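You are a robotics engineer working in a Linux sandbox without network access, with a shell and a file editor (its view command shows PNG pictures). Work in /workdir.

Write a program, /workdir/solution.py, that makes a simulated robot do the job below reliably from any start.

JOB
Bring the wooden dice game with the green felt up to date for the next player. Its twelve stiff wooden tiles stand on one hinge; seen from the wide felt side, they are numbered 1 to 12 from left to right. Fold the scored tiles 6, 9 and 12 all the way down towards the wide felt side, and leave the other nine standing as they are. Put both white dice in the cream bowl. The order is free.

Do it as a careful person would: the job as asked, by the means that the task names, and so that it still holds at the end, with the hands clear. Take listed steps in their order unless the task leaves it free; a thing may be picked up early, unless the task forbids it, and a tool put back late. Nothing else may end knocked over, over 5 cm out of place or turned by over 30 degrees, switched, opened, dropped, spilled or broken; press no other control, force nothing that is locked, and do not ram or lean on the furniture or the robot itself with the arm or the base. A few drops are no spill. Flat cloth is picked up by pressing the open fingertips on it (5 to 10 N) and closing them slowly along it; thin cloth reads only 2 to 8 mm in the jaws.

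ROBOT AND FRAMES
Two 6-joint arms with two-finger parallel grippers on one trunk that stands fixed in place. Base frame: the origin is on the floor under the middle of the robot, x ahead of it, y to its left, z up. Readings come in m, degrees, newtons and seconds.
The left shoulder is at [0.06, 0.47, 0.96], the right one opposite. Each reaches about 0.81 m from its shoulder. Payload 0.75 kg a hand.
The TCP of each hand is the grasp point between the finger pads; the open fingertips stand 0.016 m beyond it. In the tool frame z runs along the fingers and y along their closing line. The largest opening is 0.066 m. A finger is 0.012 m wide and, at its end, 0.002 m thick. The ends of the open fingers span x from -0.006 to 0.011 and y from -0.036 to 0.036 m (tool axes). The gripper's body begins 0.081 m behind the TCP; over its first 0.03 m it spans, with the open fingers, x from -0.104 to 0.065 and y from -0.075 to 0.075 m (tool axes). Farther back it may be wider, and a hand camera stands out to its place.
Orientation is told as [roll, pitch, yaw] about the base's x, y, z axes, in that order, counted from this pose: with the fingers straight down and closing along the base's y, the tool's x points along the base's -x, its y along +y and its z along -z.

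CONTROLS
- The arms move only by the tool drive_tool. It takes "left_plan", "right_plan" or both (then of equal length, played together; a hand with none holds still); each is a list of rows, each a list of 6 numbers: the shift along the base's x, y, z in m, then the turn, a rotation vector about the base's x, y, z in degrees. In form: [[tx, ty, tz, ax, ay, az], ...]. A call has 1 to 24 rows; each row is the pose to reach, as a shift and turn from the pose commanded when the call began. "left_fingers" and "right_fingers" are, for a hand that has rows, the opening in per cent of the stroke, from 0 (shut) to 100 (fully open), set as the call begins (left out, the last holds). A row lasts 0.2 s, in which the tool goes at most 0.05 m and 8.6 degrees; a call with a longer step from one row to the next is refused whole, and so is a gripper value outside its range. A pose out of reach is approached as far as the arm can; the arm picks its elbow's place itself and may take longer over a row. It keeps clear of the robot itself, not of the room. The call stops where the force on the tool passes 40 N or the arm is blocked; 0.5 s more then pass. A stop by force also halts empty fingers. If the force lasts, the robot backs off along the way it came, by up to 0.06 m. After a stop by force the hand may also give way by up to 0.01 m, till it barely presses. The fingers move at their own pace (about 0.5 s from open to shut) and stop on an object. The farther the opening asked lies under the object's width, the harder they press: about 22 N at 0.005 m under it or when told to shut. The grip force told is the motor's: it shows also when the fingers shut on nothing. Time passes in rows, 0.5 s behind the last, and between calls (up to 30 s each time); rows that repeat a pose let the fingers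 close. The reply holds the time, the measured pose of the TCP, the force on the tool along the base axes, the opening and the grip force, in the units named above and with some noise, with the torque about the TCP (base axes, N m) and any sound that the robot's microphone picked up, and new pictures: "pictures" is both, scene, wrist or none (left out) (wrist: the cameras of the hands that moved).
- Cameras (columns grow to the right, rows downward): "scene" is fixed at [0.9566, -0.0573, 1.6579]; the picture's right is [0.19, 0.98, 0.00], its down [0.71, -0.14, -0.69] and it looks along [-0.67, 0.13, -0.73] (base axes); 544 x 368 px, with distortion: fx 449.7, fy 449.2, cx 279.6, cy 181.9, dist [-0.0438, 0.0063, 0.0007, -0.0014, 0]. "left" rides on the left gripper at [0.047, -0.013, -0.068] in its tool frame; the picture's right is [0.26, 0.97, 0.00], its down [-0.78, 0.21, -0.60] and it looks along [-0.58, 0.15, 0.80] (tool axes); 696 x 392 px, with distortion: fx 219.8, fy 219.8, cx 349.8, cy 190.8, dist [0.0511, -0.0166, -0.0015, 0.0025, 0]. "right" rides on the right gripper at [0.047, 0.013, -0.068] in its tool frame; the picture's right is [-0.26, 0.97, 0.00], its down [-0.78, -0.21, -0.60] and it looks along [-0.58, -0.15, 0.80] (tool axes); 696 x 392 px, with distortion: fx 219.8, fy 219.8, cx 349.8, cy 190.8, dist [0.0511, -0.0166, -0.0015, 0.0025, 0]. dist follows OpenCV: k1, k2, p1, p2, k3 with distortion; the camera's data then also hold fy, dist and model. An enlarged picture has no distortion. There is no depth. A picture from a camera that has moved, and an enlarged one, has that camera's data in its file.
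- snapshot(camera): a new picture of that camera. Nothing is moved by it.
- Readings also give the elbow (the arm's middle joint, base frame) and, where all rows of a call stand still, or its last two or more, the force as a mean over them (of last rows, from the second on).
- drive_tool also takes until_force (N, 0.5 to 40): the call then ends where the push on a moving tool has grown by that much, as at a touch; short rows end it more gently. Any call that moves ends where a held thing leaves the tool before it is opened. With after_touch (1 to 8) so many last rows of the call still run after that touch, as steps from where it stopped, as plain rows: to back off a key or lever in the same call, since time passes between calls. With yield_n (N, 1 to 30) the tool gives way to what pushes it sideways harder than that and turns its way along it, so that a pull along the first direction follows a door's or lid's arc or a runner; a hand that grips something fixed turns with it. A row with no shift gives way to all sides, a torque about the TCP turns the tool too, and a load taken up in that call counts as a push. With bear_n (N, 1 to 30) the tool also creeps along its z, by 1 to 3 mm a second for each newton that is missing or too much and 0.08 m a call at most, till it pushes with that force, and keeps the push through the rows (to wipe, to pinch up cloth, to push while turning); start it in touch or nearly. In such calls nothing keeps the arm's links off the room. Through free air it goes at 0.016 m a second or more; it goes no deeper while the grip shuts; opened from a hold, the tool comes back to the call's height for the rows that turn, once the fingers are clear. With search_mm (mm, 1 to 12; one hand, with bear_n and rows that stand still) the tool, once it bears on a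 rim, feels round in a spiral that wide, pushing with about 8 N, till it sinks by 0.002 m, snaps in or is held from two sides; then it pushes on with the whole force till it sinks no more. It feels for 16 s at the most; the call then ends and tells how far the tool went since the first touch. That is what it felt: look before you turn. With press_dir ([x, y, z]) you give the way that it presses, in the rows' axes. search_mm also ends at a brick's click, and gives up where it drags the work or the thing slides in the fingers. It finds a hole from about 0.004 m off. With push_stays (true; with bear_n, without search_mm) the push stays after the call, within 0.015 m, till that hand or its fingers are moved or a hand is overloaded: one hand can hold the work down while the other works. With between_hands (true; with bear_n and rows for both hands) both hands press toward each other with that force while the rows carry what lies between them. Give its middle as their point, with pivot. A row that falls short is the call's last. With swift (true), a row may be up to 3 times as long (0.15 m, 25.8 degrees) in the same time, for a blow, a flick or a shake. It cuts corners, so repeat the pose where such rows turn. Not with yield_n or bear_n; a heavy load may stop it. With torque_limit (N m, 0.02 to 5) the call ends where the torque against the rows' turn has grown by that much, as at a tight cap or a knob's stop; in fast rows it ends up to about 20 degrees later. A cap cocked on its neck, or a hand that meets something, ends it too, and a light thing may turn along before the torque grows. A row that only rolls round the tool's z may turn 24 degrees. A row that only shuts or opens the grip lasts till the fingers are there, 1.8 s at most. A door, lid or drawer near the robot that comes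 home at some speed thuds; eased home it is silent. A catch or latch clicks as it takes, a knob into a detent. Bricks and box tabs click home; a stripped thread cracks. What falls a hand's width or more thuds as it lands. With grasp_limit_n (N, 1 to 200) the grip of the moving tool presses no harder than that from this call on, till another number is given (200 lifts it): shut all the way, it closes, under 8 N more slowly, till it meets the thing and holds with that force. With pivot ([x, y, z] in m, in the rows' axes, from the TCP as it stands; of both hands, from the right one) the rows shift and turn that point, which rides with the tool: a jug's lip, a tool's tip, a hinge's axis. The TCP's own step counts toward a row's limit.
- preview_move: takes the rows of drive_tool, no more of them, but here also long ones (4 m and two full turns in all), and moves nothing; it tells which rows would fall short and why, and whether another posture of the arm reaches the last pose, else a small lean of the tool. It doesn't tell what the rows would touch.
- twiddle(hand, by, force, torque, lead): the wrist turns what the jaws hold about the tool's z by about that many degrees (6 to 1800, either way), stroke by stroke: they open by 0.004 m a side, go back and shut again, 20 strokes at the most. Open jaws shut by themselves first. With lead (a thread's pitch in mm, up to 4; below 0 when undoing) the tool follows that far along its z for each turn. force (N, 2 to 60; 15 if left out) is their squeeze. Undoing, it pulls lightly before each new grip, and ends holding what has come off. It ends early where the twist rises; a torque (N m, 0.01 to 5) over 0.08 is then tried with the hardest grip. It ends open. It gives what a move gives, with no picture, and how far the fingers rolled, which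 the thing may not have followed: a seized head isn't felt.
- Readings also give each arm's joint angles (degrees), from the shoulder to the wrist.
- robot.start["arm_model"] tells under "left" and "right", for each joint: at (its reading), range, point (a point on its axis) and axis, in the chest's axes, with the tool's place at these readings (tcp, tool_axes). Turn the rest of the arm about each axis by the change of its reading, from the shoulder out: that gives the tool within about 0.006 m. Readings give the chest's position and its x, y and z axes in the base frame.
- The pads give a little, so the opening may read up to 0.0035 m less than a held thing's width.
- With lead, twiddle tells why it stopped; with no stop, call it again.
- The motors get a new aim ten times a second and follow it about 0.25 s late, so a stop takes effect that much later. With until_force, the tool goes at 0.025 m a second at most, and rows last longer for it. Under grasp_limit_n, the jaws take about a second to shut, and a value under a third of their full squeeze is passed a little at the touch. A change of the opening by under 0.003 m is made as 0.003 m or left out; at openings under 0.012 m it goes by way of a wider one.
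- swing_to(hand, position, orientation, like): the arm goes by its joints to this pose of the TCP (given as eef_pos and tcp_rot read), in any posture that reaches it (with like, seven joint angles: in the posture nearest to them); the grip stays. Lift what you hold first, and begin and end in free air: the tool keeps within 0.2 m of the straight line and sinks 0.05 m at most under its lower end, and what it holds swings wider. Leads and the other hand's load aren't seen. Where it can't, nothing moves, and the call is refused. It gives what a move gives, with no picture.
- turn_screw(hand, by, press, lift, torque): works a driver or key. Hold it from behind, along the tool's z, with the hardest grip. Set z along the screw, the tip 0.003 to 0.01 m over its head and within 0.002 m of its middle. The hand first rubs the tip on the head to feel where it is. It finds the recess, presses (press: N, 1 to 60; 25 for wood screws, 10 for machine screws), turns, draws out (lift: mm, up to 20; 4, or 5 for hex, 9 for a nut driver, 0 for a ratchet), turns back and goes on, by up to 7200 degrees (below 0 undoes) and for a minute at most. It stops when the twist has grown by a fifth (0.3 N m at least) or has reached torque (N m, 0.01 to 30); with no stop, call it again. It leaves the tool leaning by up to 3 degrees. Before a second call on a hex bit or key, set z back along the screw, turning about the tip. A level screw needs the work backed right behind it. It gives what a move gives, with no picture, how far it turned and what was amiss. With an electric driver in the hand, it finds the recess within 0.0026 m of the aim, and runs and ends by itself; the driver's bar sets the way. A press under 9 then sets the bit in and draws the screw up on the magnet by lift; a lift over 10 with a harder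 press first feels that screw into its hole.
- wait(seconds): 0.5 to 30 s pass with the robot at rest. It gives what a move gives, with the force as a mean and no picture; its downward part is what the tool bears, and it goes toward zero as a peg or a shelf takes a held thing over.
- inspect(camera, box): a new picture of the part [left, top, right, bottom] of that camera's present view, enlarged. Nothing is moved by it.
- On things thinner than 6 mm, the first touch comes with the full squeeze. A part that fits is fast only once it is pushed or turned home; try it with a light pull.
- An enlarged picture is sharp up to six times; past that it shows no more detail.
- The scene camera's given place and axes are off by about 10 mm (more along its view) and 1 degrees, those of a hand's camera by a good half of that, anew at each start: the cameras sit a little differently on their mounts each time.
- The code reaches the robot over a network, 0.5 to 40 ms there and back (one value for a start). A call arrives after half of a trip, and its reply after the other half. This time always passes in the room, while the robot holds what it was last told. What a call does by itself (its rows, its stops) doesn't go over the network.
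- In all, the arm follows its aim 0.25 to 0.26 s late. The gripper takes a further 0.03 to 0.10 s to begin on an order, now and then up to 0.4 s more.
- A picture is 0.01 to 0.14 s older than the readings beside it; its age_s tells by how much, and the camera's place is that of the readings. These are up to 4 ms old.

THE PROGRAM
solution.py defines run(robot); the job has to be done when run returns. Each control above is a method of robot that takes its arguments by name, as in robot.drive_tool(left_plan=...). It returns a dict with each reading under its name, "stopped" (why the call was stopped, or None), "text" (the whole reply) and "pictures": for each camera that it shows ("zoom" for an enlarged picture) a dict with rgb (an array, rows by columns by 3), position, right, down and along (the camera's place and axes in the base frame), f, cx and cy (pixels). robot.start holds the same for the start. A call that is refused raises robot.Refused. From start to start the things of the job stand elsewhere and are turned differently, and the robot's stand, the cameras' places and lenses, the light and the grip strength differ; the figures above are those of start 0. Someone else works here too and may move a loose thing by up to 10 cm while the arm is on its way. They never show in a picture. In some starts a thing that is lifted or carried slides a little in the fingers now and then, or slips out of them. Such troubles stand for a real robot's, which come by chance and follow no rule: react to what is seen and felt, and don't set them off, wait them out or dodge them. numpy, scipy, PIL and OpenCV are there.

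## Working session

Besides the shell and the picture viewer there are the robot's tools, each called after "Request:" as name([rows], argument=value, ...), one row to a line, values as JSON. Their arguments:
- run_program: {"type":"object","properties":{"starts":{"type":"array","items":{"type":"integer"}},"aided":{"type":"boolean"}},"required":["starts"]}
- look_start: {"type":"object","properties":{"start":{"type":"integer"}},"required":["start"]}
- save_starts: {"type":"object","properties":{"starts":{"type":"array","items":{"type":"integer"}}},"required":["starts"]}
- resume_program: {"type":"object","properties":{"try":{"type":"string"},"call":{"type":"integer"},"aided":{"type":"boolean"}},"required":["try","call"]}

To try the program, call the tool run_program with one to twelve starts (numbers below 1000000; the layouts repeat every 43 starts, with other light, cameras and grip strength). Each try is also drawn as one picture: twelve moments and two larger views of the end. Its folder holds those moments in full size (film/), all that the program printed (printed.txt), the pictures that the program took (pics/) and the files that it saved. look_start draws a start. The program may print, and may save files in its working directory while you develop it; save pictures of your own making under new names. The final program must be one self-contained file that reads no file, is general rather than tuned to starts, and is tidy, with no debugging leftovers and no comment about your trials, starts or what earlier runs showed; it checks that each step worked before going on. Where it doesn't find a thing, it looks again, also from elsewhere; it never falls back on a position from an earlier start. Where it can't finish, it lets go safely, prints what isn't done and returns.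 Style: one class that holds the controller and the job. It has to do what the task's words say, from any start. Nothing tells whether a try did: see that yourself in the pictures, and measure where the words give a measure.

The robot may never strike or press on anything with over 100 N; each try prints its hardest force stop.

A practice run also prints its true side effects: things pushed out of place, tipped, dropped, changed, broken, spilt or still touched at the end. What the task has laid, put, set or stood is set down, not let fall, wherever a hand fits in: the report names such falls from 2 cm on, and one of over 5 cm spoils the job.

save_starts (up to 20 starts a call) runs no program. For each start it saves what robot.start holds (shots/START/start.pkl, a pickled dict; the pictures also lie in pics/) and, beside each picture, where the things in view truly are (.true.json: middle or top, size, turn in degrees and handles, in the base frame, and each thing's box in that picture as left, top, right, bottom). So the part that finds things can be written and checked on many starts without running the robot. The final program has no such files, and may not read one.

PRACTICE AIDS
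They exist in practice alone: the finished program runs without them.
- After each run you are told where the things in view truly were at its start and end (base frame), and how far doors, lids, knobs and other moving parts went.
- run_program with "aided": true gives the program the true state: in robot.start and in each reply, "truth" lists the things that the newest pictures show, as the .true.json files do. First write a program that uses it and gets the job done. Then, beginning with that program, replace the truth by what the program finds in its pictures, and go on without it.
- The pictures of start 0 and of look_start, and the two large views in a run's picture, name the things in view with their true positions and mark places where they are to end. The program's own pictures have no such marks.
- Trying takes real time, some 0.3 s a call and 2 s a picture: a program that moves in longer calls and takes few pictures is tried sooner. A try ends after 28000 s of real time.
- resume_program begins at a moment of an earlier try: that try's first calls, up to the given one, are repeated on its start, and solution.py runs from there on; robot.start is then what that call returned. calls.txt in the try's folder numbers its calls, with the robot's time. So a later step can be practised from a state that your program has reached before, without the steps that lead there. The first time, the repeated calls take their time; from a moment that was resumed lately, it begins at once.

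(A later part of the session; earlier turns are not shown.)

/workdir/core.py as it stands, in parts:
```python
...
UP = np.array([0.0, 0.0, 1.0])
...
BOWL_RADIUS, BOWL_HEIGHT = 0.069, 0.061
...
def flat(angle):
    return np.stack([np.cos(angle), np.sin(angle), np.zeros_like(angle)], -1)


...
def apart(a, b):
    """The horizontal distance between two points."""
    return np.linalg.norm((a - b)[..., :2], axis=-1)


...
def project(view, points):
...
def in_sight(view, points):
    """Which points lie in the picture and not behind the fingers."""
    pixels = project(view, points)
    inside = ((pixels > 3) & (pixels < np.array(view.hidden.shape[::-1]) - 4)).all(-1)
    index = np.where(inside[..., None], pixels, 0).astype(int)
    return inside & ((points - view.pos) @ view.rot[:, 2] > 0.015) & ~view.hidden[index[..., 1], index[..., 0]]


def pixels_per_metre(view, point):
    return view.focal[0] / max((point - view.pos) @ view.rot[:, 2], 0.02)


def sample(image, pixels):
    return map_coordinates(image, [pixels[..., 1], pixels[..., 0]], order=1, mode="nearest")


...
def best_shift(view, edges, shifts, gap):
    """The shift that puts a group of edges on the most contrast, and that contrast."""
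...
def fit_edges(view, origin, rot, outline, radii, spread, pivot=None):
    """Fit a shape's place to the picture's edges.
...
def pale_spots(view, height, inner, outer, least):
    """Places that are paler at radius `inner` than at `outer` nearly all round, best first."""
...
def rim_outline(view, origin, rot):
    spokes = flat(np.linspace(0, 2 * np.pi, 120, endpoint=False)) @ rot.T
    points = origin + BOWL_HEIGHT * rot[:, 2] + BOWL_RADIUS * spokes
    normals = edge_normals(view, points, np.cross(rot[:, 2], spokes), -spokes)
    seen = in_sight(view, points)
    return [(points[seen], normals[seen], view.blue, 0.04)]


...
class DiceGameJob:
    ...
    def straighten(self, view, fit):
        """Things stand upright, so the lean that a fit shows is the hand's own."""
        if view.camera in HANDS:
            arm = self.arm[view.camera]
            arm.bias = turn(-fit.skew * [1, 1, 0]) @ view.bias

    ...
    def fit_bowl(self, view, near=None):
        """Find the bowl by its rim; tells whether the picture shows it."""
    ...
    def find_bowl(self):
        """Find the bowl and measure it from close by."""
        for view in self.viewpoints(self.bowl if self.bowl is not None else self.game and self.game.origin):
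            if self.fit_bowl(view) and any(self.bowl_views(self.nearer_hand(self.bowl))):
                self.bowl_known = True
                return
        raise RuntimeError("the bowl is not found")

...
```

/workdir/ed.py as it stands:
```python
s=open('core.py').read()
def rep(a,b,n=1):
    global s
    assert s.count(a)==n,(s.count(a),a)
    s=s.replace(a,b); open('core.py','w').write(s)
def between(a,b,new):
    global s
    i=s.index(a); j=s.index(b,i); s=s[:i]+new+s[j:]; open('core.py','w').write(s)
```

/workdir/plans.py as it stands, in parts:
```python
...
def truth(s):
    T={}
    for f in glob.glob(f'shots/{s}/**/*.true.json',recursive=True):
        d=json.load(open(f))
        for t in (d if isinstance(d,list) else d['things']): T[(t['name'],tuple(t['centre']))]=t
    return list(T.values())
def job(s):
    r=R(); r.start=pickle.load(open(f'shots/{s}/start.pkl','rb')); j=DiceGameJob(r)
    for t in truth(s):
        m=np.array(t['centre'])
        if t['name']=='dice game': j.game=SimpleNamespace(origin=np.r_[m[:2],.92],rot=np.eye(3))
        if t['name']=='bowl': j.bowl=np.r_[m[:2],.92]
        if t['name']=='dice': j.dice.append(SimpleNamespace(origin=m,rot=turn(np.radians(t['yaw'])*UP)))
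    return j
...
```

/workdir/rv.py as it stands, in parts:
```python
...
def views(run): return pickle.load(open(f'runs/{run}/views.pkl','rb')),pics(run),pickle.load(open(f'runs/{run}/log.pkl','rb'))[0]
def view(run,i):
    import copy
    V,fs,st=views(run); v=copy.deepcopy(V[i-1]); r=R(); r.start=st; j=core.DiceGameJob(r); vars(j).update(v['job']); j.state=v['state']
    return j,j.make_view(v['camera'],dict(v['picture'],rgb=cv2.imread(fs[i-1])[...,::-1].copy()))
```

View /workdir/v1.png

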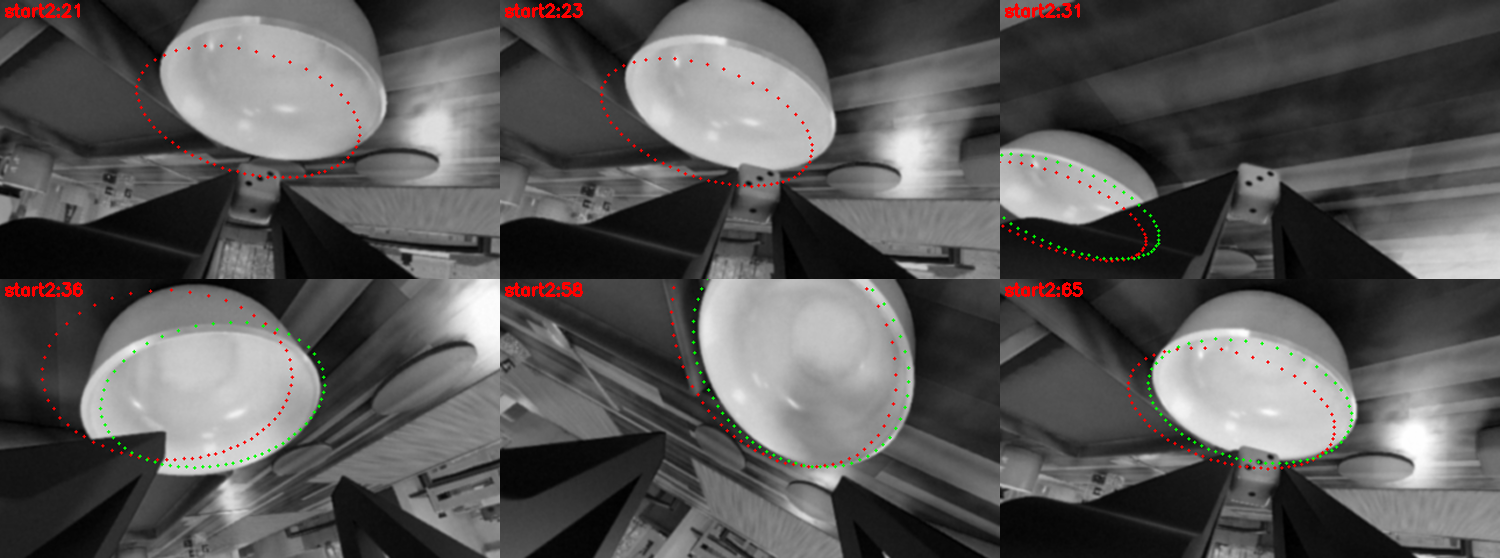

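```bash
cd /workdir && python3 - <<'E'
from ed import *
between("    def fit_bowl(","    def find_bowl(",'''    def fit_bowl(self, view, near=None):
        """Find the bowl by its rim; tells whether the picture shows it."""
        spots = pale_spots(view, self.counter + BOWL_HEIGHT, BOWL_RADIUS - 0.015, BOWL_RADIUS + 0.015, 0.02)[:6]
        span = np.arange(-0.03, 0.031, 0.003)
        shifts = np.stack(np.meshgrid(span, span, span[6:-6:2]), -1).reshape(-1, 3)
        for guess in spots if near is None else [near] + spots:
            guess = guess * [1, 1, 0] + self.counter * UP
            scale = pixels_per_metre(view, guess + BOWL_HEIGHT * UP) / 1000
            shift = best_shift(view, rim_outline(view, guess, np.eye(3))[0], shifts, max(1.5, 2 * scale))[0]
            fit = fit_edges(view, guess + shift, np.eye(3), rim_outline,
                            [max(3, int(scale * mm)) for mm in (7, 5, 3, 2, 1.5)],
                            [0.02, 0.02, 0.005, 1e-6, 0.025, 0.025, 1e-6])
            if fit.share > 0.75 and fit.count >= 45 and abs(fit.origin[2] - self.counter) < 0.02:
                self.bowl = fit.origin
                self.straighten(view, fit)
                return True
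        return False

''')
E
cat > tb.py <<'E'
import sys,rv,glob,numpy as np,core,collections
from core import *
from plans import job,truth
from multiprocessing import Pool
def one(a):
    run,i,b=a; j,v=rv.view(run,i)
    if v.dist[0]==0: return None
    vis=in_sight(v,b+BOWL_HEIGHT*UP+BOWL_RADIUS*flat(np.arange(60)*np.pi/30)).mean()
    L=[]; fe=core.fit_edges
    def f(*a,**k): r=fe(*a,**k); L.append(r); return r
    core.fit_edges=f; ok=j.fit_bowl(v); core.fit_edges=fe
    return run,i,v.camera,vis,ok,(j.bowl-b)*1000 if ok else None,L[-1].share if L else 0,len(L),apart(v.pos,b),max([r.share for r in L[:len(L)-ok] if r.count>=45] or [0])
if __name__=='__main__':
    A=[(run,i+1,job(int(run.split('start')[1])).bowl) for run in sys.argv[1:] for i in range(len(rv.views(run)[0]))]
    Rs=[r for r in Pool(4).map(one,A) if r]
    print(len(Rs),'found',sum(r[4] for r in Rs),'worst rejected',sorted(round(r[9],2) for r in Rs)[-8:])
    for r in Rs:
        if (r[4] and np.linalg.norm(r[5][:2])>(25 if r[2]!='scene' else 45)) or (not r[4] and r[3]>.6 and (r[8]<.3 or r[2]=='scene')): print(r[0],r[1],r[2],'vis %.2f'%r[3],r[4],None if r[5] is None else r[5].round(),'sh %.2f n%d dist %.2f rej %.2f'%r[6:])
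E
nproc; time python3 tb.py 008_start2 011_start6 011_start11 011_start17 007_start0; python3 - <<'E'
import collections
from plans import *
print(collections.Counter(t['name'] for s in range(30) for t in truth(s) if 'tile' not in t['name']))
E
```

```text
2
Counter({'dice': 60, 'bowl': 30, 'dice game': 30})Traceback (most recent call last):
  File "/workdir/tb.py", line 14, in <module>
    A=[(run,i+1,job(int(run.split('start')[1])).bowl) for run in sys.argv[1:] for i in range(len(rv.views(run)[0]))]
                                                                                                 ~~~~~~~~^^^^^
  File "/workdir/rv.py", line 5, in views
    def views(run): return pickle.load(open(f'runs/{run}/views.pkl','rb')),pics(run),pickle.load(open(f'runs/{run}/log.pkl','rb'))[0]
                                       ~~~~^^^^^^^^^^^^^^^^^^^^^^^^^^^^^^
FileNotFoundError: [Errno 2] No such file or directory: 'runs/007_start0/views.pkl'

real	0m0.408s
user	0m0.524s
sys	0m0.065s
```

```bash
cd /workdir && sed -i 's/Pool(4)/Pool(2)/' tb.py && time OMP_NUM_THREADS=1 OPENBLAS_NUM_THREADS=1 python3 tb.py 008_start2 011_start6 011_start11 011_start17
```

```text
176 found 107 worst rejected [np.float64(0.67), np.float64(0.68), np.float64(0.68), np.float64(0.7), np.float64(0.7), np.float64(0.73), np.float64(0.74), np.float64(0.74)]
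008_start2 6 left vis 0.78 False None sh 0.34 n6 dist 0.13 rej 0.70
008_start2 7 left vis 0.77 False None sh 0.64 n5 dist 0.13 rej 0.70
008_start2 74 right vis 0.70 True [-33.  -8.   2.] sh 0.91 n1 dist 0.28 rej 0.00
008_start2 76 right vis 0.68 True [43.  7. -9.] sh 0.84 n3 dist 0.28 rej 0.73
011_start6 3 scene vis 1.00 True [49. 21. 11.] sh 0.91 n1 dist 0.41 rej 0.00
011_start6 5 scene vis 1.00 True [50. 22. 10.] sh 0.92 n1 dist 0.41 rej 0.00
011_start6 7 scene vis 1.00 True [49. 22. 10.] sh 0.92 n1 dist 0.41 rej 0.00
011_start6 22 scene vis 1.00 True [50. 22. 10.] sh 0.92 n1 dist 0.41 rej 0.00
011_start11 21 left vis 0.05 True [ -24. -267.   10.] sh 0.75 n3 dist 0.26 rej 0.00
real	0m13.178s
user	0m23.934s
sys	0m1.282s
```

```bash
cd /workdir && cat > tb2.py <<'E'
import sys,rv,glob,numpy as np,core,collections
from core import *
from plans import job,truth
from multiprocessing import Pool
def one(a):
    run,i,b=a; j,v=rv.view(run,i)
    if v.dist[0]==0: return []
    L=[]; fe=core.fit_edges
    def f(*a,**k):
        r=fe(*a,**k); L.append(SimpleNamespace(**vars(r))); r.share=0; return r
    core.fit_edges=f; j.fit_bowl(v,b); core.fit_edges=fe
    out=[]
    for r in L:
        if r.count<40 or r.share<.6: continue
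        P=r.seen[0]+BOWL_HEIGHT*UP+np.vstack([k*flat(np.arange(16)*np.pi/8) for k in (.02,.04,.055)]); P=P[in_sight(v,P)]
        if not len(P): continue
        px=project(v,P)
        out.append((run,i,v.camera,apart(r.origin,b)*1000,r.share,r.count,np.percentile(sample(v.white,px),20),np.percentile(sample(v.blue,px),20),(r.origin[2]-j.counter)*1000,np.degrees(np.linalg.norm(r.skew)),apart(v.pos,b)))
    return out
if __name__=='__main__':
    A=[(run,i+1,job(int(run.split('start')[1])).bowl) for run in sys.argv[1:] for i in range(len(rv.views(run)[0]))]
    Rs=sum(Pool(2).map(one,A),[])
    T=np.array([r[3:] for r in Rs if r[3]<(22 if r[2]!='scene' else 60)])
    np.set_printoptions(precision=2,suppress=True,linewidth=200)
    print(len(T),'dist share count white blue z skew'); print(np.percentile(T,[0,5,25,50,100],axis=0))
    for r in Rs:
        if r[3]>=(22 if r[2]!='scene' else 60): print(r[:3],np.array(r[3:]))
E
OMP_NUM_THREADS=1 OPENBLAS_NUM_THREADS=1 python3 tb2.py 008_start2 011_start6 011_start11 011_start17 010_start0 | head -60
```

```text
284 dist share count white blue z skew
[[  0.75   0.64  41.     0.67   0.41 -16.54   0.02   0.07]
 [  1.73   0.78  48.     0.69   0.48 -14.4    0.13   0.1 ]
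 [  4.75   0.92  67.     0.75   0.62  -5.06   0.43   0.14]
 [ 10.62   0.98  83.     0.82   0.68  -1.16   0.68   0.23]
 [ 54.25   1.   120.     0.98   0.98  16.26   4.64   0.63]]
('008_start2', 6, 'left') [ 41.43   0.69  44.     0.77   0.65 -24.07   0.9    0.13]
('008_start2', 6, 'left') [244.47   0.69  45.     0.73   0.45 -10.23   1.44   0.13]
('008_start2', 6, 'left') [241.1    0.7   45.     0.73   0.45 -10.07   1.27   0.13]
('008_start2', 12, 'right') [317.06   0.63  76.     1.     1.    13.38   1.61   0.14]
('008_start2', 19, 'left') [222.3    0.66  41.     0.83   0.44  13.75   1.88   0.22]
('008_start2', 23, 'left') [362.17   0.6   41.     1.     0.9    1.09   0.49   0.17]
('008_start2', 25, 'left') [343.42   0.62  41.     1.     0.96   7.51   0.85   0.17]
('008_start2', 27, 'left') [341.94   0.61  40.     1.     0.94   6.99   0.7    0.17]
('008_start2', 27, 'left') [159.58   0.77  41.     0.59   0.37 -10.51   2.12   0.17]
('008_start2', 29, 'left') [160.73   0.81  44.     0.59   0.4  -10.85   2.2    0.17]
('008_start2', 34, 'left') [297.03   0.6   53.     0.73   0.43   0.65   0.49   0.14]
('008_start2', 61, 'left') [173.47   0.6   49.     0.74   0.44   3.8    1.25   0.24]
('008_start2', 63, 'left') [288.04   0.67  45.     0.85   0.47   6.5    0.07   0.23]
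('008_start2', 63, 'left') [285.82   0.65  43.     0.84   0.48   6.31   0.12   0.23]
('008_start2', 74, 'right') [33.82  0.91 68.    0.99  0.99 -1.2   0.53  0.28]
('008_start2', 76, 'right') [164.42   0.73  88.     0.97   0.97 -25.76   2.85   0.28]
('008_start2', 76, 'right') [ 43.91   0.84  80.     0.96   0.96 -11.96   1.73   0.28]
('008_start2', 76, 'right') [ 64.1    0.88  84.     0.96   0.96 -14.39   2.01   0.28]
('008_start2', 81, 'right') [307.85   0.6   72.     1.     1.    13.39   1.72   0.13]
('011_start6', 15, 'left') [151.87   0.62  50.     0.77   0.47   0.4    2.45   0.18]
('011_start6', 15, 'left') [326.85   0.65  45.     0.87   0.58   6.94   1.51   0.18]
('011_start6', 19, 'left') [283.79   0.61  42.     0.51   0.3  -10.31   1.37   0.1 ]
('011_start6', 19, 'left') [344.21   0.65  50.     0.62   0.42   1.41   2.31   0.1 ]
('011_start6', 31, 'left') [265.17   0.61  73.     0.54   0.41  -1.46   0.82   0.2 ]
('011_start6', 31, 'left') [265.17   0.61  73.     0.54   0.41  -1.46   0.82   0.2 ]
('011_start6', 35, 'left') [22.54  0.88 43.    0.92  0.78 -8.81  0.93  0.19]
('011_start6', 37, 'left') [294.38   0.61  46.     0.5    0.33 -11.06   0.16   0.12]
('011_start6', 37, 'left') [293.7    0.61  46.     0.5    0.33 -11.01   0.15   0.12]
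('011_start11', 19, 'left') [203.55   0.68  46.     0.73   0.49  -0.94   1.33   0.26]
('011_start11', 21, 'left') [267.69   0.75  49.     0.74   0.36   5.29   1.17   0.26]
('011_start11', 21, 'left') [269.03   0.74  49.     0.74   0.38   4.51   1.3    0.26]
('011_start11', 28, 'left') [159.33   0.65  43.     0.68   0.54  -5.67   1.33   0.24]
('011_start11', 28, 'left') [164.28   0.68  47.     0.68   0.56  -6.05   1.47   0.24]
('011_start11', 30, 'left') [330.49   0.74  45.     0.77   0.25  12.63   0.58   0.22]
('011_start11', 46, 'right') [899.98   0.89  41.     0.95   0.72  -3.15   0.4    0.31]
('011_start11', 48, 'right') [26.84  1.   41.    0.77  0.72 12.02  0.63  0.38]
('011_start17', 42, 'left') [907.03   0.78  94.     0.8    0.52   7.32   1.27   0.32]
('011_start17', 42, 'left') [933.64   0.75  90.     0.81   0.53  -5.52   0.7    0.32]
('011_start17', 42, 'left') [933.64   0.75  90.     0.81   0.53  -5.52   0.7    0.32]
('011_start17', 42, 'left') [905.13   0.78  94.     0.8    0.52   7.43   1.26   0.32]
('011_start17', 44, 'right') [284.95   0.6   72.     1.     0.99   7.24   1.62   0.36]
('011_start17', 44, 'right') [231.27   0.66  79.     1.     0.99   8.75   3.38   0.36]
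('011_start17', 45, 'right') [265.73   0.6   72.     1.     0.96  12.8    3.61   0.4 ]
```

```bash
cd /workdir && ls && wc -l core.py && cat mk.sh
```

```text
__pycache__
an1.py
body.py
calls.py
core.py
core_v1.py
core_v2.py
dev.py
ed.py
fing.py
fing2.py
game.py
kin.py
m_scene0.png
m_scene1.png
m_scene2.png
mk.sh
mounts.pkl
ob.py
offl.py
ov.py
pics
plans.py
plans2.py
play.pkl
play.py
play2.py
play3.py
play4.py
play5.py
play6.py
pv.py
runs
rv.py
shots
slack.py
sm.py
solution.py
start0
summ.py
ta.py
tail.py
tb.py
tb2.py
v1.png
v2.png
vis.py
x1.py
x2.py
1201 core.py
#!/bin/bash
# mk.sh dev [extra.py] | final
if [ "$1" = final ]; then cp core.py solution.py; else cat core.py $2 tail.py > solution.py; fi
python3 -m py_compile solution.py
```

```bash
cd /workdir && sed -n 1,420p core.py
```

```text
"""Fold tiles 6, 9 and 12 of the dice game and put both dice in the bowl.

Things are found by fitting their known shapes to the edges in the pictures.
Each hand camera is first calibrated on its own fingers, so that a thing is
measured from the fingertip itself, and the fingertip is then steered there on
the arm's readings. Lengths are in metres, angles in radians unless named.
"""
from types import SimpleNamespace

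import cv2
import numpy as np
from scipy.ndimage import map_coordinates, maximum_filter
from scipy.spatial.transform import Rotation

SCORED = (12, 9, 6)
DICE = 2
HANDS = ("left", "right")
SIDE = {"left": 1, "right": -1}
UP = np.array([0.0, 0.0, 1.0])

# The hand, in the tool frame.
STRAIGHT_DOWN = np.diag([-1.0, 1.0, -1.0])
TIP = np.array([0.002, 0.0, 0.016])
STROKE = 0.066
# How far a joint's command must reverse before the joint follows it fully, and
# how fast that play is taken up; the shoulder's grows with the arm's reach.
JOINT_PLAY = np.radians([0.3, 1.25, 0.0, 1.0, 0.2, 0.55, 0.2])
PLAY_PER_METRE = np.radians([0.0, 2.1, 0.0, 0.0, 0.0, 0.0, 0.0])
PLAY_RATE = np.array([1.0, 6.5, 0.0, 2.3, 1.0, 1.2, 1.0])
CAMERA_PLACE = {hand: np.array([0.0475, -0.0125 * s, -0.0675]) for hand, s in SIDE.items()}
CAMERA_AXES = {
    hand: Rotation.from_matrix([[0.2561 * s, -0.7759, -0.5765],
                                [0.9666, 0.2056 * s, 0.1527 * s],
                                [-0.0007, -0.5964, 0.8027]]).as_matrix()
    for hand, s in SIDE.items()}

# The game. Its origin lies under its middle, x runs from the hinge across the
# wide felt and y from tile 1 to tile 12.
GAME_HALF = np.array([0.11, 0.17])
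FELT_HALF = np.array([0.0955, 0.156])
FELT_HEIGHT = 0.0075
WALL_OFFSET, WALL_HEIGHT, WALL_ROUND = 0.0081, 0.030, 0.005
HINGE = np.array([-0.070, 0.0, 0.028])
TILE_PITCH = 0.026
TILE_LOW = np.array([-0.0046, -0.0115, -0.0047])
TILE_HIGH = np.array([0.0046, 0.0115, 0.0434])
TILE_LEAN_DEG, TOPPLE_DEG, FOLDED_DEG, TILE_PLAY_DEG = 20.0, 64.0, 120.0, 10.0
# The fingertip's ways round the hinge (x, z). The fingers widen toward the hand,
# so they only dip their very tip between the neighbours; a tile that is pushed
# well over usually drops the rest of the way, else it is pressed down.
FOLD_PATH = ((-0.046, 0.037), (-0.037, 0.035), (-0.027, 0.0335), (-0.009, 0.0335), (0.010, 0.0335),
             (0.022, 0.029), (0.030, 0.022))
PRESS_PATH = ((0.030, 0.050), (0.034, 0.022), (0.039, 0.008), (0.040, -0.002))
RAISE_PATH = ((0.050, 0.032), (0.036, 0.029), (0.018, 0.032), (0.0, 0.034))
OVER_TILE = ((-0.010, 0.095), (-0.010, 0.062))

DIE_HALF, DIE_ROUND = 0.008, 0.0025
BOWL_RADIUS, BOWL_HEIGHT = 0.069, 0.061
# The bowl's inner wall (radius, height).
BOWL_WALL = np.array([[0.0, 0.007], [0.026, 0.007], [0.040, 0.016], [0.051, 0.027],
                      [0.058, 0.039], [0.063, 0.051], [0.068, 0.061]])

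COUNTER_GUESS = 0.92
TRAVEL_HEIGHT = 0.115
PICK_OPENING, RELEASE_OPENING = 0.044, 0.028
GRASP_DEPTH = 0.0045
# The part of the counter that is searched, as a grid.
CELL = 0.002
GRID = np.stack(np.meshgrid(np.arange(0.20, 0.86, CELL), np.arange(-0.80, 0.70, CELL),
                            indexing="ij"), -1)


# ---------------------------------------------------------------- geometry

def turn(vector):
    return Rotation.from_rotvec(vector).as_matrix()


def turn_of(matrix):
    return Rotation.from_matrix(matrix).as_rotvec()


def unit(vectors):
    return vectors / (np.linalg.norm(vectors, axis=-1, keepdims=True) + 1e-12)


def flat(angle):
    return np.stack([np.cos(angle), np.sin(angle), np.zeros_like(angle)], -1)


def bearing(vector):
    return np.arctan2(vector[1], vector[0])


def apart(a, b):
    """The horizontal distance between two points."""
    return np.linalg.norm((a - b)[..., :2], axis=-1)


def leaning(heading, tilt_deg, toward):
    """The tool with its camera facing `heading` and its tip swung out `toward` a bearing."""
    return turn(np.radians(tilt_deg) * flat(toward - np.pi / 2)) @ turn(heading * UP) @ STRAIGHT_DOWN


def kinematics(model, angles):
    """The TCP, the tool's axes and their Jacobian at given joint angles."""
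    rot, shift, axes, points = np.eye(3), np.zeros(3), [], []
    for axis, point, angle in zip(unit(np.array(model["axis"])), model["point"], angles - np.radians(model["at"])):
        axes.append(rot @ axis)
        points.append(rot @ point + shift)
        rot = rot @ turn(angle * axis)
        shift = points[-1] - rot @ point
    tcp = rot @ model["tcp"] + shift
    return tcp, rot @ np.transpose(model["tool_axes"]), np.hstack([np.cross(axes, tcp - points), axes]).T


def joint_angles(model, tcp, rot, angles):
    """The joint angles, near the given ones, that bring the tool to a pose."""
    for _ in range(5):
        place, axes, jacobian = kinematics(model, angles)
        miss = np.r_[tcp - place, turn_of(rot @ axes.T)]
        angles = angles + np.linalg.solve(jacobian.T @ jacobian + 1e-4 * np.eye(len(angles)), jacobian.T @ miss)
    return angles


def box_distance(points, low, high):
    beyond = np.maximum(low - points, points - high)
    return np.linalg.norm(np.maximum(beyond, 0), axis=-1) + np.minimum(beyond.max(-1), 0)


def tile_frame(number, angle_deg):
    """The hinge point and the axes of a tile, in the game's frame."""
    return (HINGE + [0, (number - 6.5) * TILE_PITCH, 0],
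            turn([0, np.radians(angle_deg - TILE_LEAN_DEG), 0]))


def finger_hulls(opening):
    """The corners of the convex parts of both fingers: a wedge and a bulge each."""
    wedge = [[x, y, 0.017] for x in (-0.002, 0.0105) for y in (-0.001, 0.002)]
    wedge += [[x, y, -0.035] for x in (-0.020, 0.021) for y in (-0.001, 0.023)]
    bulge = [[x, y, z] for x in (-0.020, 0.021) for y, z in
             ((0, -0.028), (0.021, -0.028), (0.029, -0.036), (0.031, -0.045), (0.031, -0.06), (0, -0.06))]
    return [(np.array(part) + [0, opening / 2, 0]) * [1, side, 1]
            for side in (-1, 1) for part in (wedge, bulge)]


def wedge_distance(points):
    """How far points, measured from TIP in the tool's axes, are from the shut fingers."""
    x, y, z = np.moveaxis(points, -1, 0)
    faces = ((np.abs(y) - 0.0015, 0.475), (-x - 0.003, 0.38), (x - 0.0075, 0.32))
    return np.max([z] + [(beyond + slope * z) / np.hypot(1, slope) for beyond, slope in faces], axis=0)


def hand_points(hand, opening):
    """Points on the hand's surface above the fingertips, measured from TIP."""
    points = []
    for wedge, bulge in np.array(finger_hulls(opening), dtype=object).reshape(2, 2):
        points += [wedge[:4] + share * (wedge[4:] - wedge[:4]) for share in np.linspace(0.25, 1, 6)]
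        points += [bulge, bulge[[3, 9]] - 0.03 * UP]
    block = np.array([[x, y, z] for x in (-1, 0, 1) for y in (-1, 0, 1) for z in (-1, 0, 1)])
    points.append(CAMERA_PLACE[hand] + [0.005, 0, -0.007] + block * 0.012)
    points.append([[x, y, -0.081] for x in (-0.035, 0, 0.035) for y in np.linspace(-0.075, 0.075, 7)])
    points.append([[x, y, -0.081] for x in (-0.104, -0.07) for y in (-0.025, 0, 0.025)])
    return np.vstack(points) - TIP


# ---------------------------------------------------------------- pictures

def project(view, points):
    local = (points - view.pos) @ view.rot
    x, y = np.moveaxis(local[..., :2] / np.maximum(local[..., 2:], 1e-4), -1, 0)
    k1, k2, p1, p2, k3 = view.dist
    r = np.minimum(x * x + y * y, 3.6)
    gain = 1 + r * (k1 + r * (k2 + r * k3))
    return view.centre + view.focal * np.stack([x * gain + 2 * p1 * x * y + p2 * (r + 2 * x * x),
                                                y * gain + 2 * p2 * x * y + p1 * (r + 2 * y * y)], -1)


def rays(view, pixels):
    lens = np.array([[view.focal[0], 0, view.centre[0]], [0, view.focal[1], view.centre[1]], [0, 0, 1]])
    plane = cv2.undistortPoints(np.array(pixels, float).reshape(-1, 1, 2), lens, view.dist)[:, 0]
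    return np.c_[plane, np.ones(len(plane))] @ view.rot.T


def on_plane(view, pixels, height):
    directions = rays(view, pixels)
    return view.pos + directions * (height - view.pos[2]) / np.minimum(directions[:, 2:], -1e-6)


def in_sight(view, points):
    """Which points lie in the picture and not behind the fingers."""
    pixels = project(view, points)
    inside = ((pixels > 3) & (pixels < np.array(view.hidden.shape[::-1]) - 4)).all(-1)
    index = np.where(inside[..., None], pixels, 0).astype(int)
    return inside & ((points - view.pos) @ view.rot[:, 2] > 0.015) & ~view.hidden[index[..., 1], index[..., 0]]


def pixels_per_metre(view, point):
    return view.focal[0] / max((point - view.pos) @ view.rot[:, 2], 0.02)


def sample(image, pixels):
    return map_coordinates(image, [pixels[..., 1], pixels[..., 0]], order=1, mode="nearest")


def edge_normals(view, points, tangents, toward=None):
    """Unit normals of edges in the picture, on the side that `toward` points to."""
    pixels = project(view, points)
    normals = unit((project(view, points + 1e-4 * tangents) - pixels)[:, ::-1] * [1, -1])
    if toward is not None:
        normals *= np.sign(((project(view, points + 1e-4 * toward) - pixels) * normals).sum(1))[:, None]
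    return normals


def find_steps(image, pixels, normals, radius):
    """Where the image rises most along each normal, and by how much."""
    along = np.arange(-radius - 1.5, radius + 1.51, 0.5)
    values = sample(image, pixels[:, None] + along[:, None] * normals[:, None])
    rise = (values[:, 4:] + values[:, 3:-1] - values[:, 1:-3] - values[:, :-4]) / 2
    along = along[2:-2]
    best = 1 + np.argmax((rise * (1 - 0.5 * (along / (radius + 0.5)) ** 2))[:, 1:-1], 1)
    before, peak, after = (rise[np.arange(len(best)), best + k] for k in (-1, 0, 1))
    between = (before - after) / np.minimum(before - 2 * peak + after, -1e-9)
    return along[best] + 0.25 * np.clip(between, -1, 1), peak


def best_shift(view, edges, shifts, gap):
    """The shift that puts a group of edges on the most contrast, and that contrast."""
    points, normals, image, least = edges
    pixels = project(view, points + shifts[:, None])
    contrast = sample(image, pixels + gap * normals) - sample(image, pixels - gap * normals)
    score = np.clip(contrast, -3 * least, 3 * least).sum(1)
    return shifts[np.argmax(score)], score.max()


def fit_edges(view, origin, rot, outline, radii, spread, pivot=None):
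    """Fit a shape's place to the picture's edges.

    `outline(view, origin, rot)` gives groups of (points, normals, image, least
    rise). The unknowns, with their prior `spread`, are the shape's shift (3),
    its turn about the vertical (1) and the camera's turn about `pivot` (3).
    """
    pivot = view.pivot if pivot is None else pivot
    weight = 1 / np.array(spread, float) ** 2

    def placed(x):
        return pivot + turn(x[4:]) @ (origin + x[:3] - pivot), turn(x[4:]) @ turn(x[3] * UP) @ rot

    x = np.zeros(7)
    good = np.zeros(0, bool)
    for radius in radii:
        at, axes = placed(x)
        groups = []
        for points, normals, image, least in outline(view, at, axes):
            pixels = project(view, points)
            offset, rise = find_steps(image, pixels, normals, radius)
            groups.append(((points - at) @ axes, normals, pixels + offset[:, None] * normals, rise > least))
        local, normals, targets, clear = (np.concatenate(part) for part in zip(*groups))

        def misses(x):
            at, axes = placed(x)
            return ((project(view, at + local @ axes.T) - targets) * normals).sum(1)

        scale = max(0.7, radius / 4)
        for _ in range(3):
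            miss = misses(x)
            slope = np.stack([(misses(x + 1e-6 * e) - miss) / 1e-6 for e in np.eye(7)], 1)
            trust = clear / (scale ** 2 + miss ** 2) / 4
            x = x - np.linalg.solve(slope.T @ (trust[:, None] * slope) + np.diag(weight),
                                    slope.T @ (trust * miss) + weight * x)
        good = clear & (np.abs(misses(x)) < radius / 2)
    return SimpleNamespace(origin=origin + x[:3], rot=turn(x[3] * UP) @ rot, skew=x[4:], seen=placed(x),
                           count=int(good.sum()), share=good.sum() / max(len(good), 1))


def from_above(view, image, height):
    """An image resampled on the search grid at a height; NaN where it isn't seen."""
    points = np.dstack([GRID, np.full(GRID.shape[:2], height)])
    return np.where(in_sight(view, points), sample(image, project(view, points)), np.nan).astype(np.float32)


def pale_spots(view, height, inner, outer, least):
    """Places that are paler at radius `inner` than at `outer` nearly all round, best first."""
    plan = from_above(view, view.blue, height)
    seen = np.isfinite(plan)
    plan = np.where(seen, cv2.blur(np.nan_to_num(plan), (3, 3))
                    / np.maximum(cv2.blur(seen.astype(np.float32), (3, 3)), 0.1), np.nan)
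    pad = int(outer / CELL) + 1
    padded = np.pad(plan, pad, constant_values=np.nan)

    def shifted(offset):
        i, j = np.round(offset[:2] / CELL).astype(int) + pad
        return padded[i:i + plan.shape[0], j:j + plan.shape[1]]

    contrast = np.sort([shifted(inner * way) - shifted(outer * way)
                        for way in flat(np.arange(20) * np.pi / 10)], axis=0)
    ways = np.isfinite(contrast).sum(0)
    score = np.where(ways >= 8, np.take_along_axis(contrast, ways[None] // 6, 0)[0] * ways / 20, 0)
    score = cv2.GaussianBlur(score.astype(np.float32), (0, 0), 0.8)
    peaks = np.argwhere((score == maximum_filter(score, 11)) & (score > least))
    return [np.r_[GRID[i, j], height] for i, j in sorted(peaks, key=lambda p: -score[p[0], p[1]])]


# ---------------------------------------------------------------- outlines

def finger_outline(opening):
    """The three straight silhouette edges of each open fingertip."""
    lines = (([0.0094, 0.0002, 0.0161], [0.205, 0.422, -1], [1, 0.3, 1], np.linspace(0.002, 0.028, 14)),
             ([0.0094, 0.0002, 0.0161], [-1, 0, 0], [0, -1, 0.3], np.linspace(0.0015, 0.009, 6)),
             ([-0.0009, 0.0002, 0.0161], [-0.33, 0.085, -1], [-0.3, -1, 0], np.linspace(0.002, 0.034, 14)))
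    table = np.array([np.array([np.add(start, np.multiply(way, step)) + [0, opening / 2, 0], way, out])
                      * [1, side, 1] for side in (-1, 1) for start, way, out, steps in lines for step in steps])

    def outline(view, origin, rot):
        points, tangents, outward = np.moveaxis(table @ rot.T, 1, 0)
        points = points + origin
        return [(points, edge_normals(view, points, tangents, outward), view.light, 0.15)]
    return outline


def die_outline(view, origin, rot):
    ball = unit(np.array([p for p in np.ndindex(4, 4, 4) if any(p)], float))
    cloud = np.vstack([(DIE_HALF - DIE_ROUND + DIE_ROUND * ball) * (2 * np.array(corner) - 1)
                       for corner in np.ndindex(2, 2, 2)]) @ rot.T + origin
    hull = cv2.convexHull(project(view, cloud).astype(np.float32), returnPoints=False)[:, 0]
    ring = cloud[np.r_[hull, hull[0]]]
    length = np.r_[0, np.cumsum(np.linalg.norm(np.diff(project(view, ring), axis=0), axis=1))]
    steps = np.linspace(0, length[-1], 72, endpoint=False)
    points = np.stack([np.interp(steps, length, axis) for axis in ring.T], 1)
    normals = edge_normals(view, points, np.roll(points, 1, 0) - np.roll(points, -1, 0), origin - points)
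    seen = in_sight(view, points)
    return [(points[seen], normals[seen], view.white, 0.03)]


def rim_outline(view, origin, rot):
    spokes = flat(np.linspace(0, 2 * np.pi, 120, endpoint=False)) @ rot.T
    points = origin + BOWL_HEIGHT * rot[:, 2] + BOWL_RADIUS * spokes
    normals = edge_normals(view, points, np.cross(rot[:, 2], spokes), -spokes)
    seen = in_sight(view, points)
    return [(points[seen], normals[seen], view.blue, 0.04)]


def hits_box(eye, directions, low, high):
    first, second = (low - eye) / (directions + 1e-12), (high - eye) / (directions + 1e-12)
    return np.maximum(np.minimum(first, second).max(-1), 0) < np.maximum(first, second).min(-1)


def hits_tile(eye, directions, number, angle_deg):
    hinge, axes = tile_frame(number, angle_deg)
    return hits_box((eye - hinge) @ axes, directions @ axes, TILE_LOW, TILE_HIGH)


def meets_felt(eye, directions, angles):
    """Which rays, in the game's frame, reach the felt past the walls and the given tiles."""
    spot = eye + directions * (FELT_HEIGHT - eye[2]) / np.minimum(directions[:, 2:], -1e-6)
    felt = (np.abs(spot[:, :2]) < FELT_HALF).all(1)
    for k in (0, 1):
        across, down = unit(directions[:, [k, 2]]).T
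        for side in (-1, 1):
            wall = side * (FELT_HALF[k] + WALL_OFFSET)
            felt &= side * ((eye[k] - wall) * down + (WALL_HEIGHT - eye[2]) * across) > WALL_ROUND
    for number, angle in angles.items():
        felt[felt] = ~hits_tile(eye, directions[felt], number, angle)
    return felt


def game_outline(angles, with_gaps):
    """The borders of the felt as it is seen, and the gaps between the tiles' tops."""
    def outline(view, origin, rot):
        eye = (view.pos - origin) @ rot
        borders, gaps = [], []
        for k, side in ((0, -1), (0, 1), (1, -1), (1, 1)):
            across, along = np.eye(3)[k], np.eye(3)[1 - k]
            crest = side * (FELT_HALF[k] + WALL_OFFSET) * across + WALL_HEIGHT * UP
            sight = unit((crest - eye) * (across + UP))
            crest = crest + side * WALL_ROUND * (sight[2] * across - sight[k] * UP)
            for start in (side * FELT_HALF[k] * across + FELT_HEIGHT * UP, crest):
                borders += [(start + step * along, along)
                            for step in np.linspace(-1, 1, 70 - 24 * k) * (FELT_HALF[1 - k] - 0.006)]
        for number, angle in angles.items():
            hinge, axes = tile_frame(number, angle)
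            front, side_way, up = axes.T
            half, width, length = TILE_HIGH
            for edge in (half * front + length * up, -half * front + length * up, half * front + TILE_LOW[2] * up):
                borders += [(hinge + edge + step * side_way, side_way) for step in np.linspace(-0.008, 0.008, 4)]
            for side in (-1, 1):
                flank = hinge + side * width * side_way
                if angle > 45:
                    borders += [(flank + face * half * front + step * up, up)
                                for face in (-1, 1) for step in np.linspace(0.012, 0.039, 4)]
                else:
                    gaps += [(flank + (length - 0.0003) * up + step * front, front, -side * side_way)
                             for step in (-0.002, 0, 0.002)]

        points, tangents = np.moveaxis(np.array(borders) @ rot.T, 1, 0)
        seen = in_sight(view, points + origin)
        points, tangents = points[seen] + origin, tangents[seen]
        if not len(points):
            return [(points, np.zeros((0, 2)), view.green, 0.1)]
        pixels, normals = project(view, points), edge_normals(view, points, tangents)
        a, b, c, d = (meets_felt(eye, rays(view, pixels + step * normals) @ rot, angles)
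                      for step in (-2, -0.3, 0.3, 2))
        border = (a == b) & (c == d) & (a != d)
        groups = [(points[border], (normals * np.where(d, 1, -1)[:, None])[border], view.green, 0.1)]
        if with_gaps and gaps:
            points, tangents, inward = np.moveaxis(np.array(gaps) @ rot.T, 1, 0)
            points = points + origin
            normals = edge_normals(view, points, tangents, inward)
            width = ((project(view, points + TILE_PITCH * inward) - project(view, points)) * normals).sum(1)
            seen = in_sight(view, points) & (width > 12)
            groups.append((points[seen], normals[seen], view.light, 0.08))
        return groups
    return outline


def tile_angles(view, origin, rot, angles):
    """The angle of each near tile that the picture leaves no doubt about, from the felt that it covers."""
    rows, columns = np.nonzero(~view.hidden)
    eye, directions = (view.pos - origin) @ rot, rays(view, np.c_[columns, rows]) @ rot
    over_felt = meets_felt(eye, directions, {})
```

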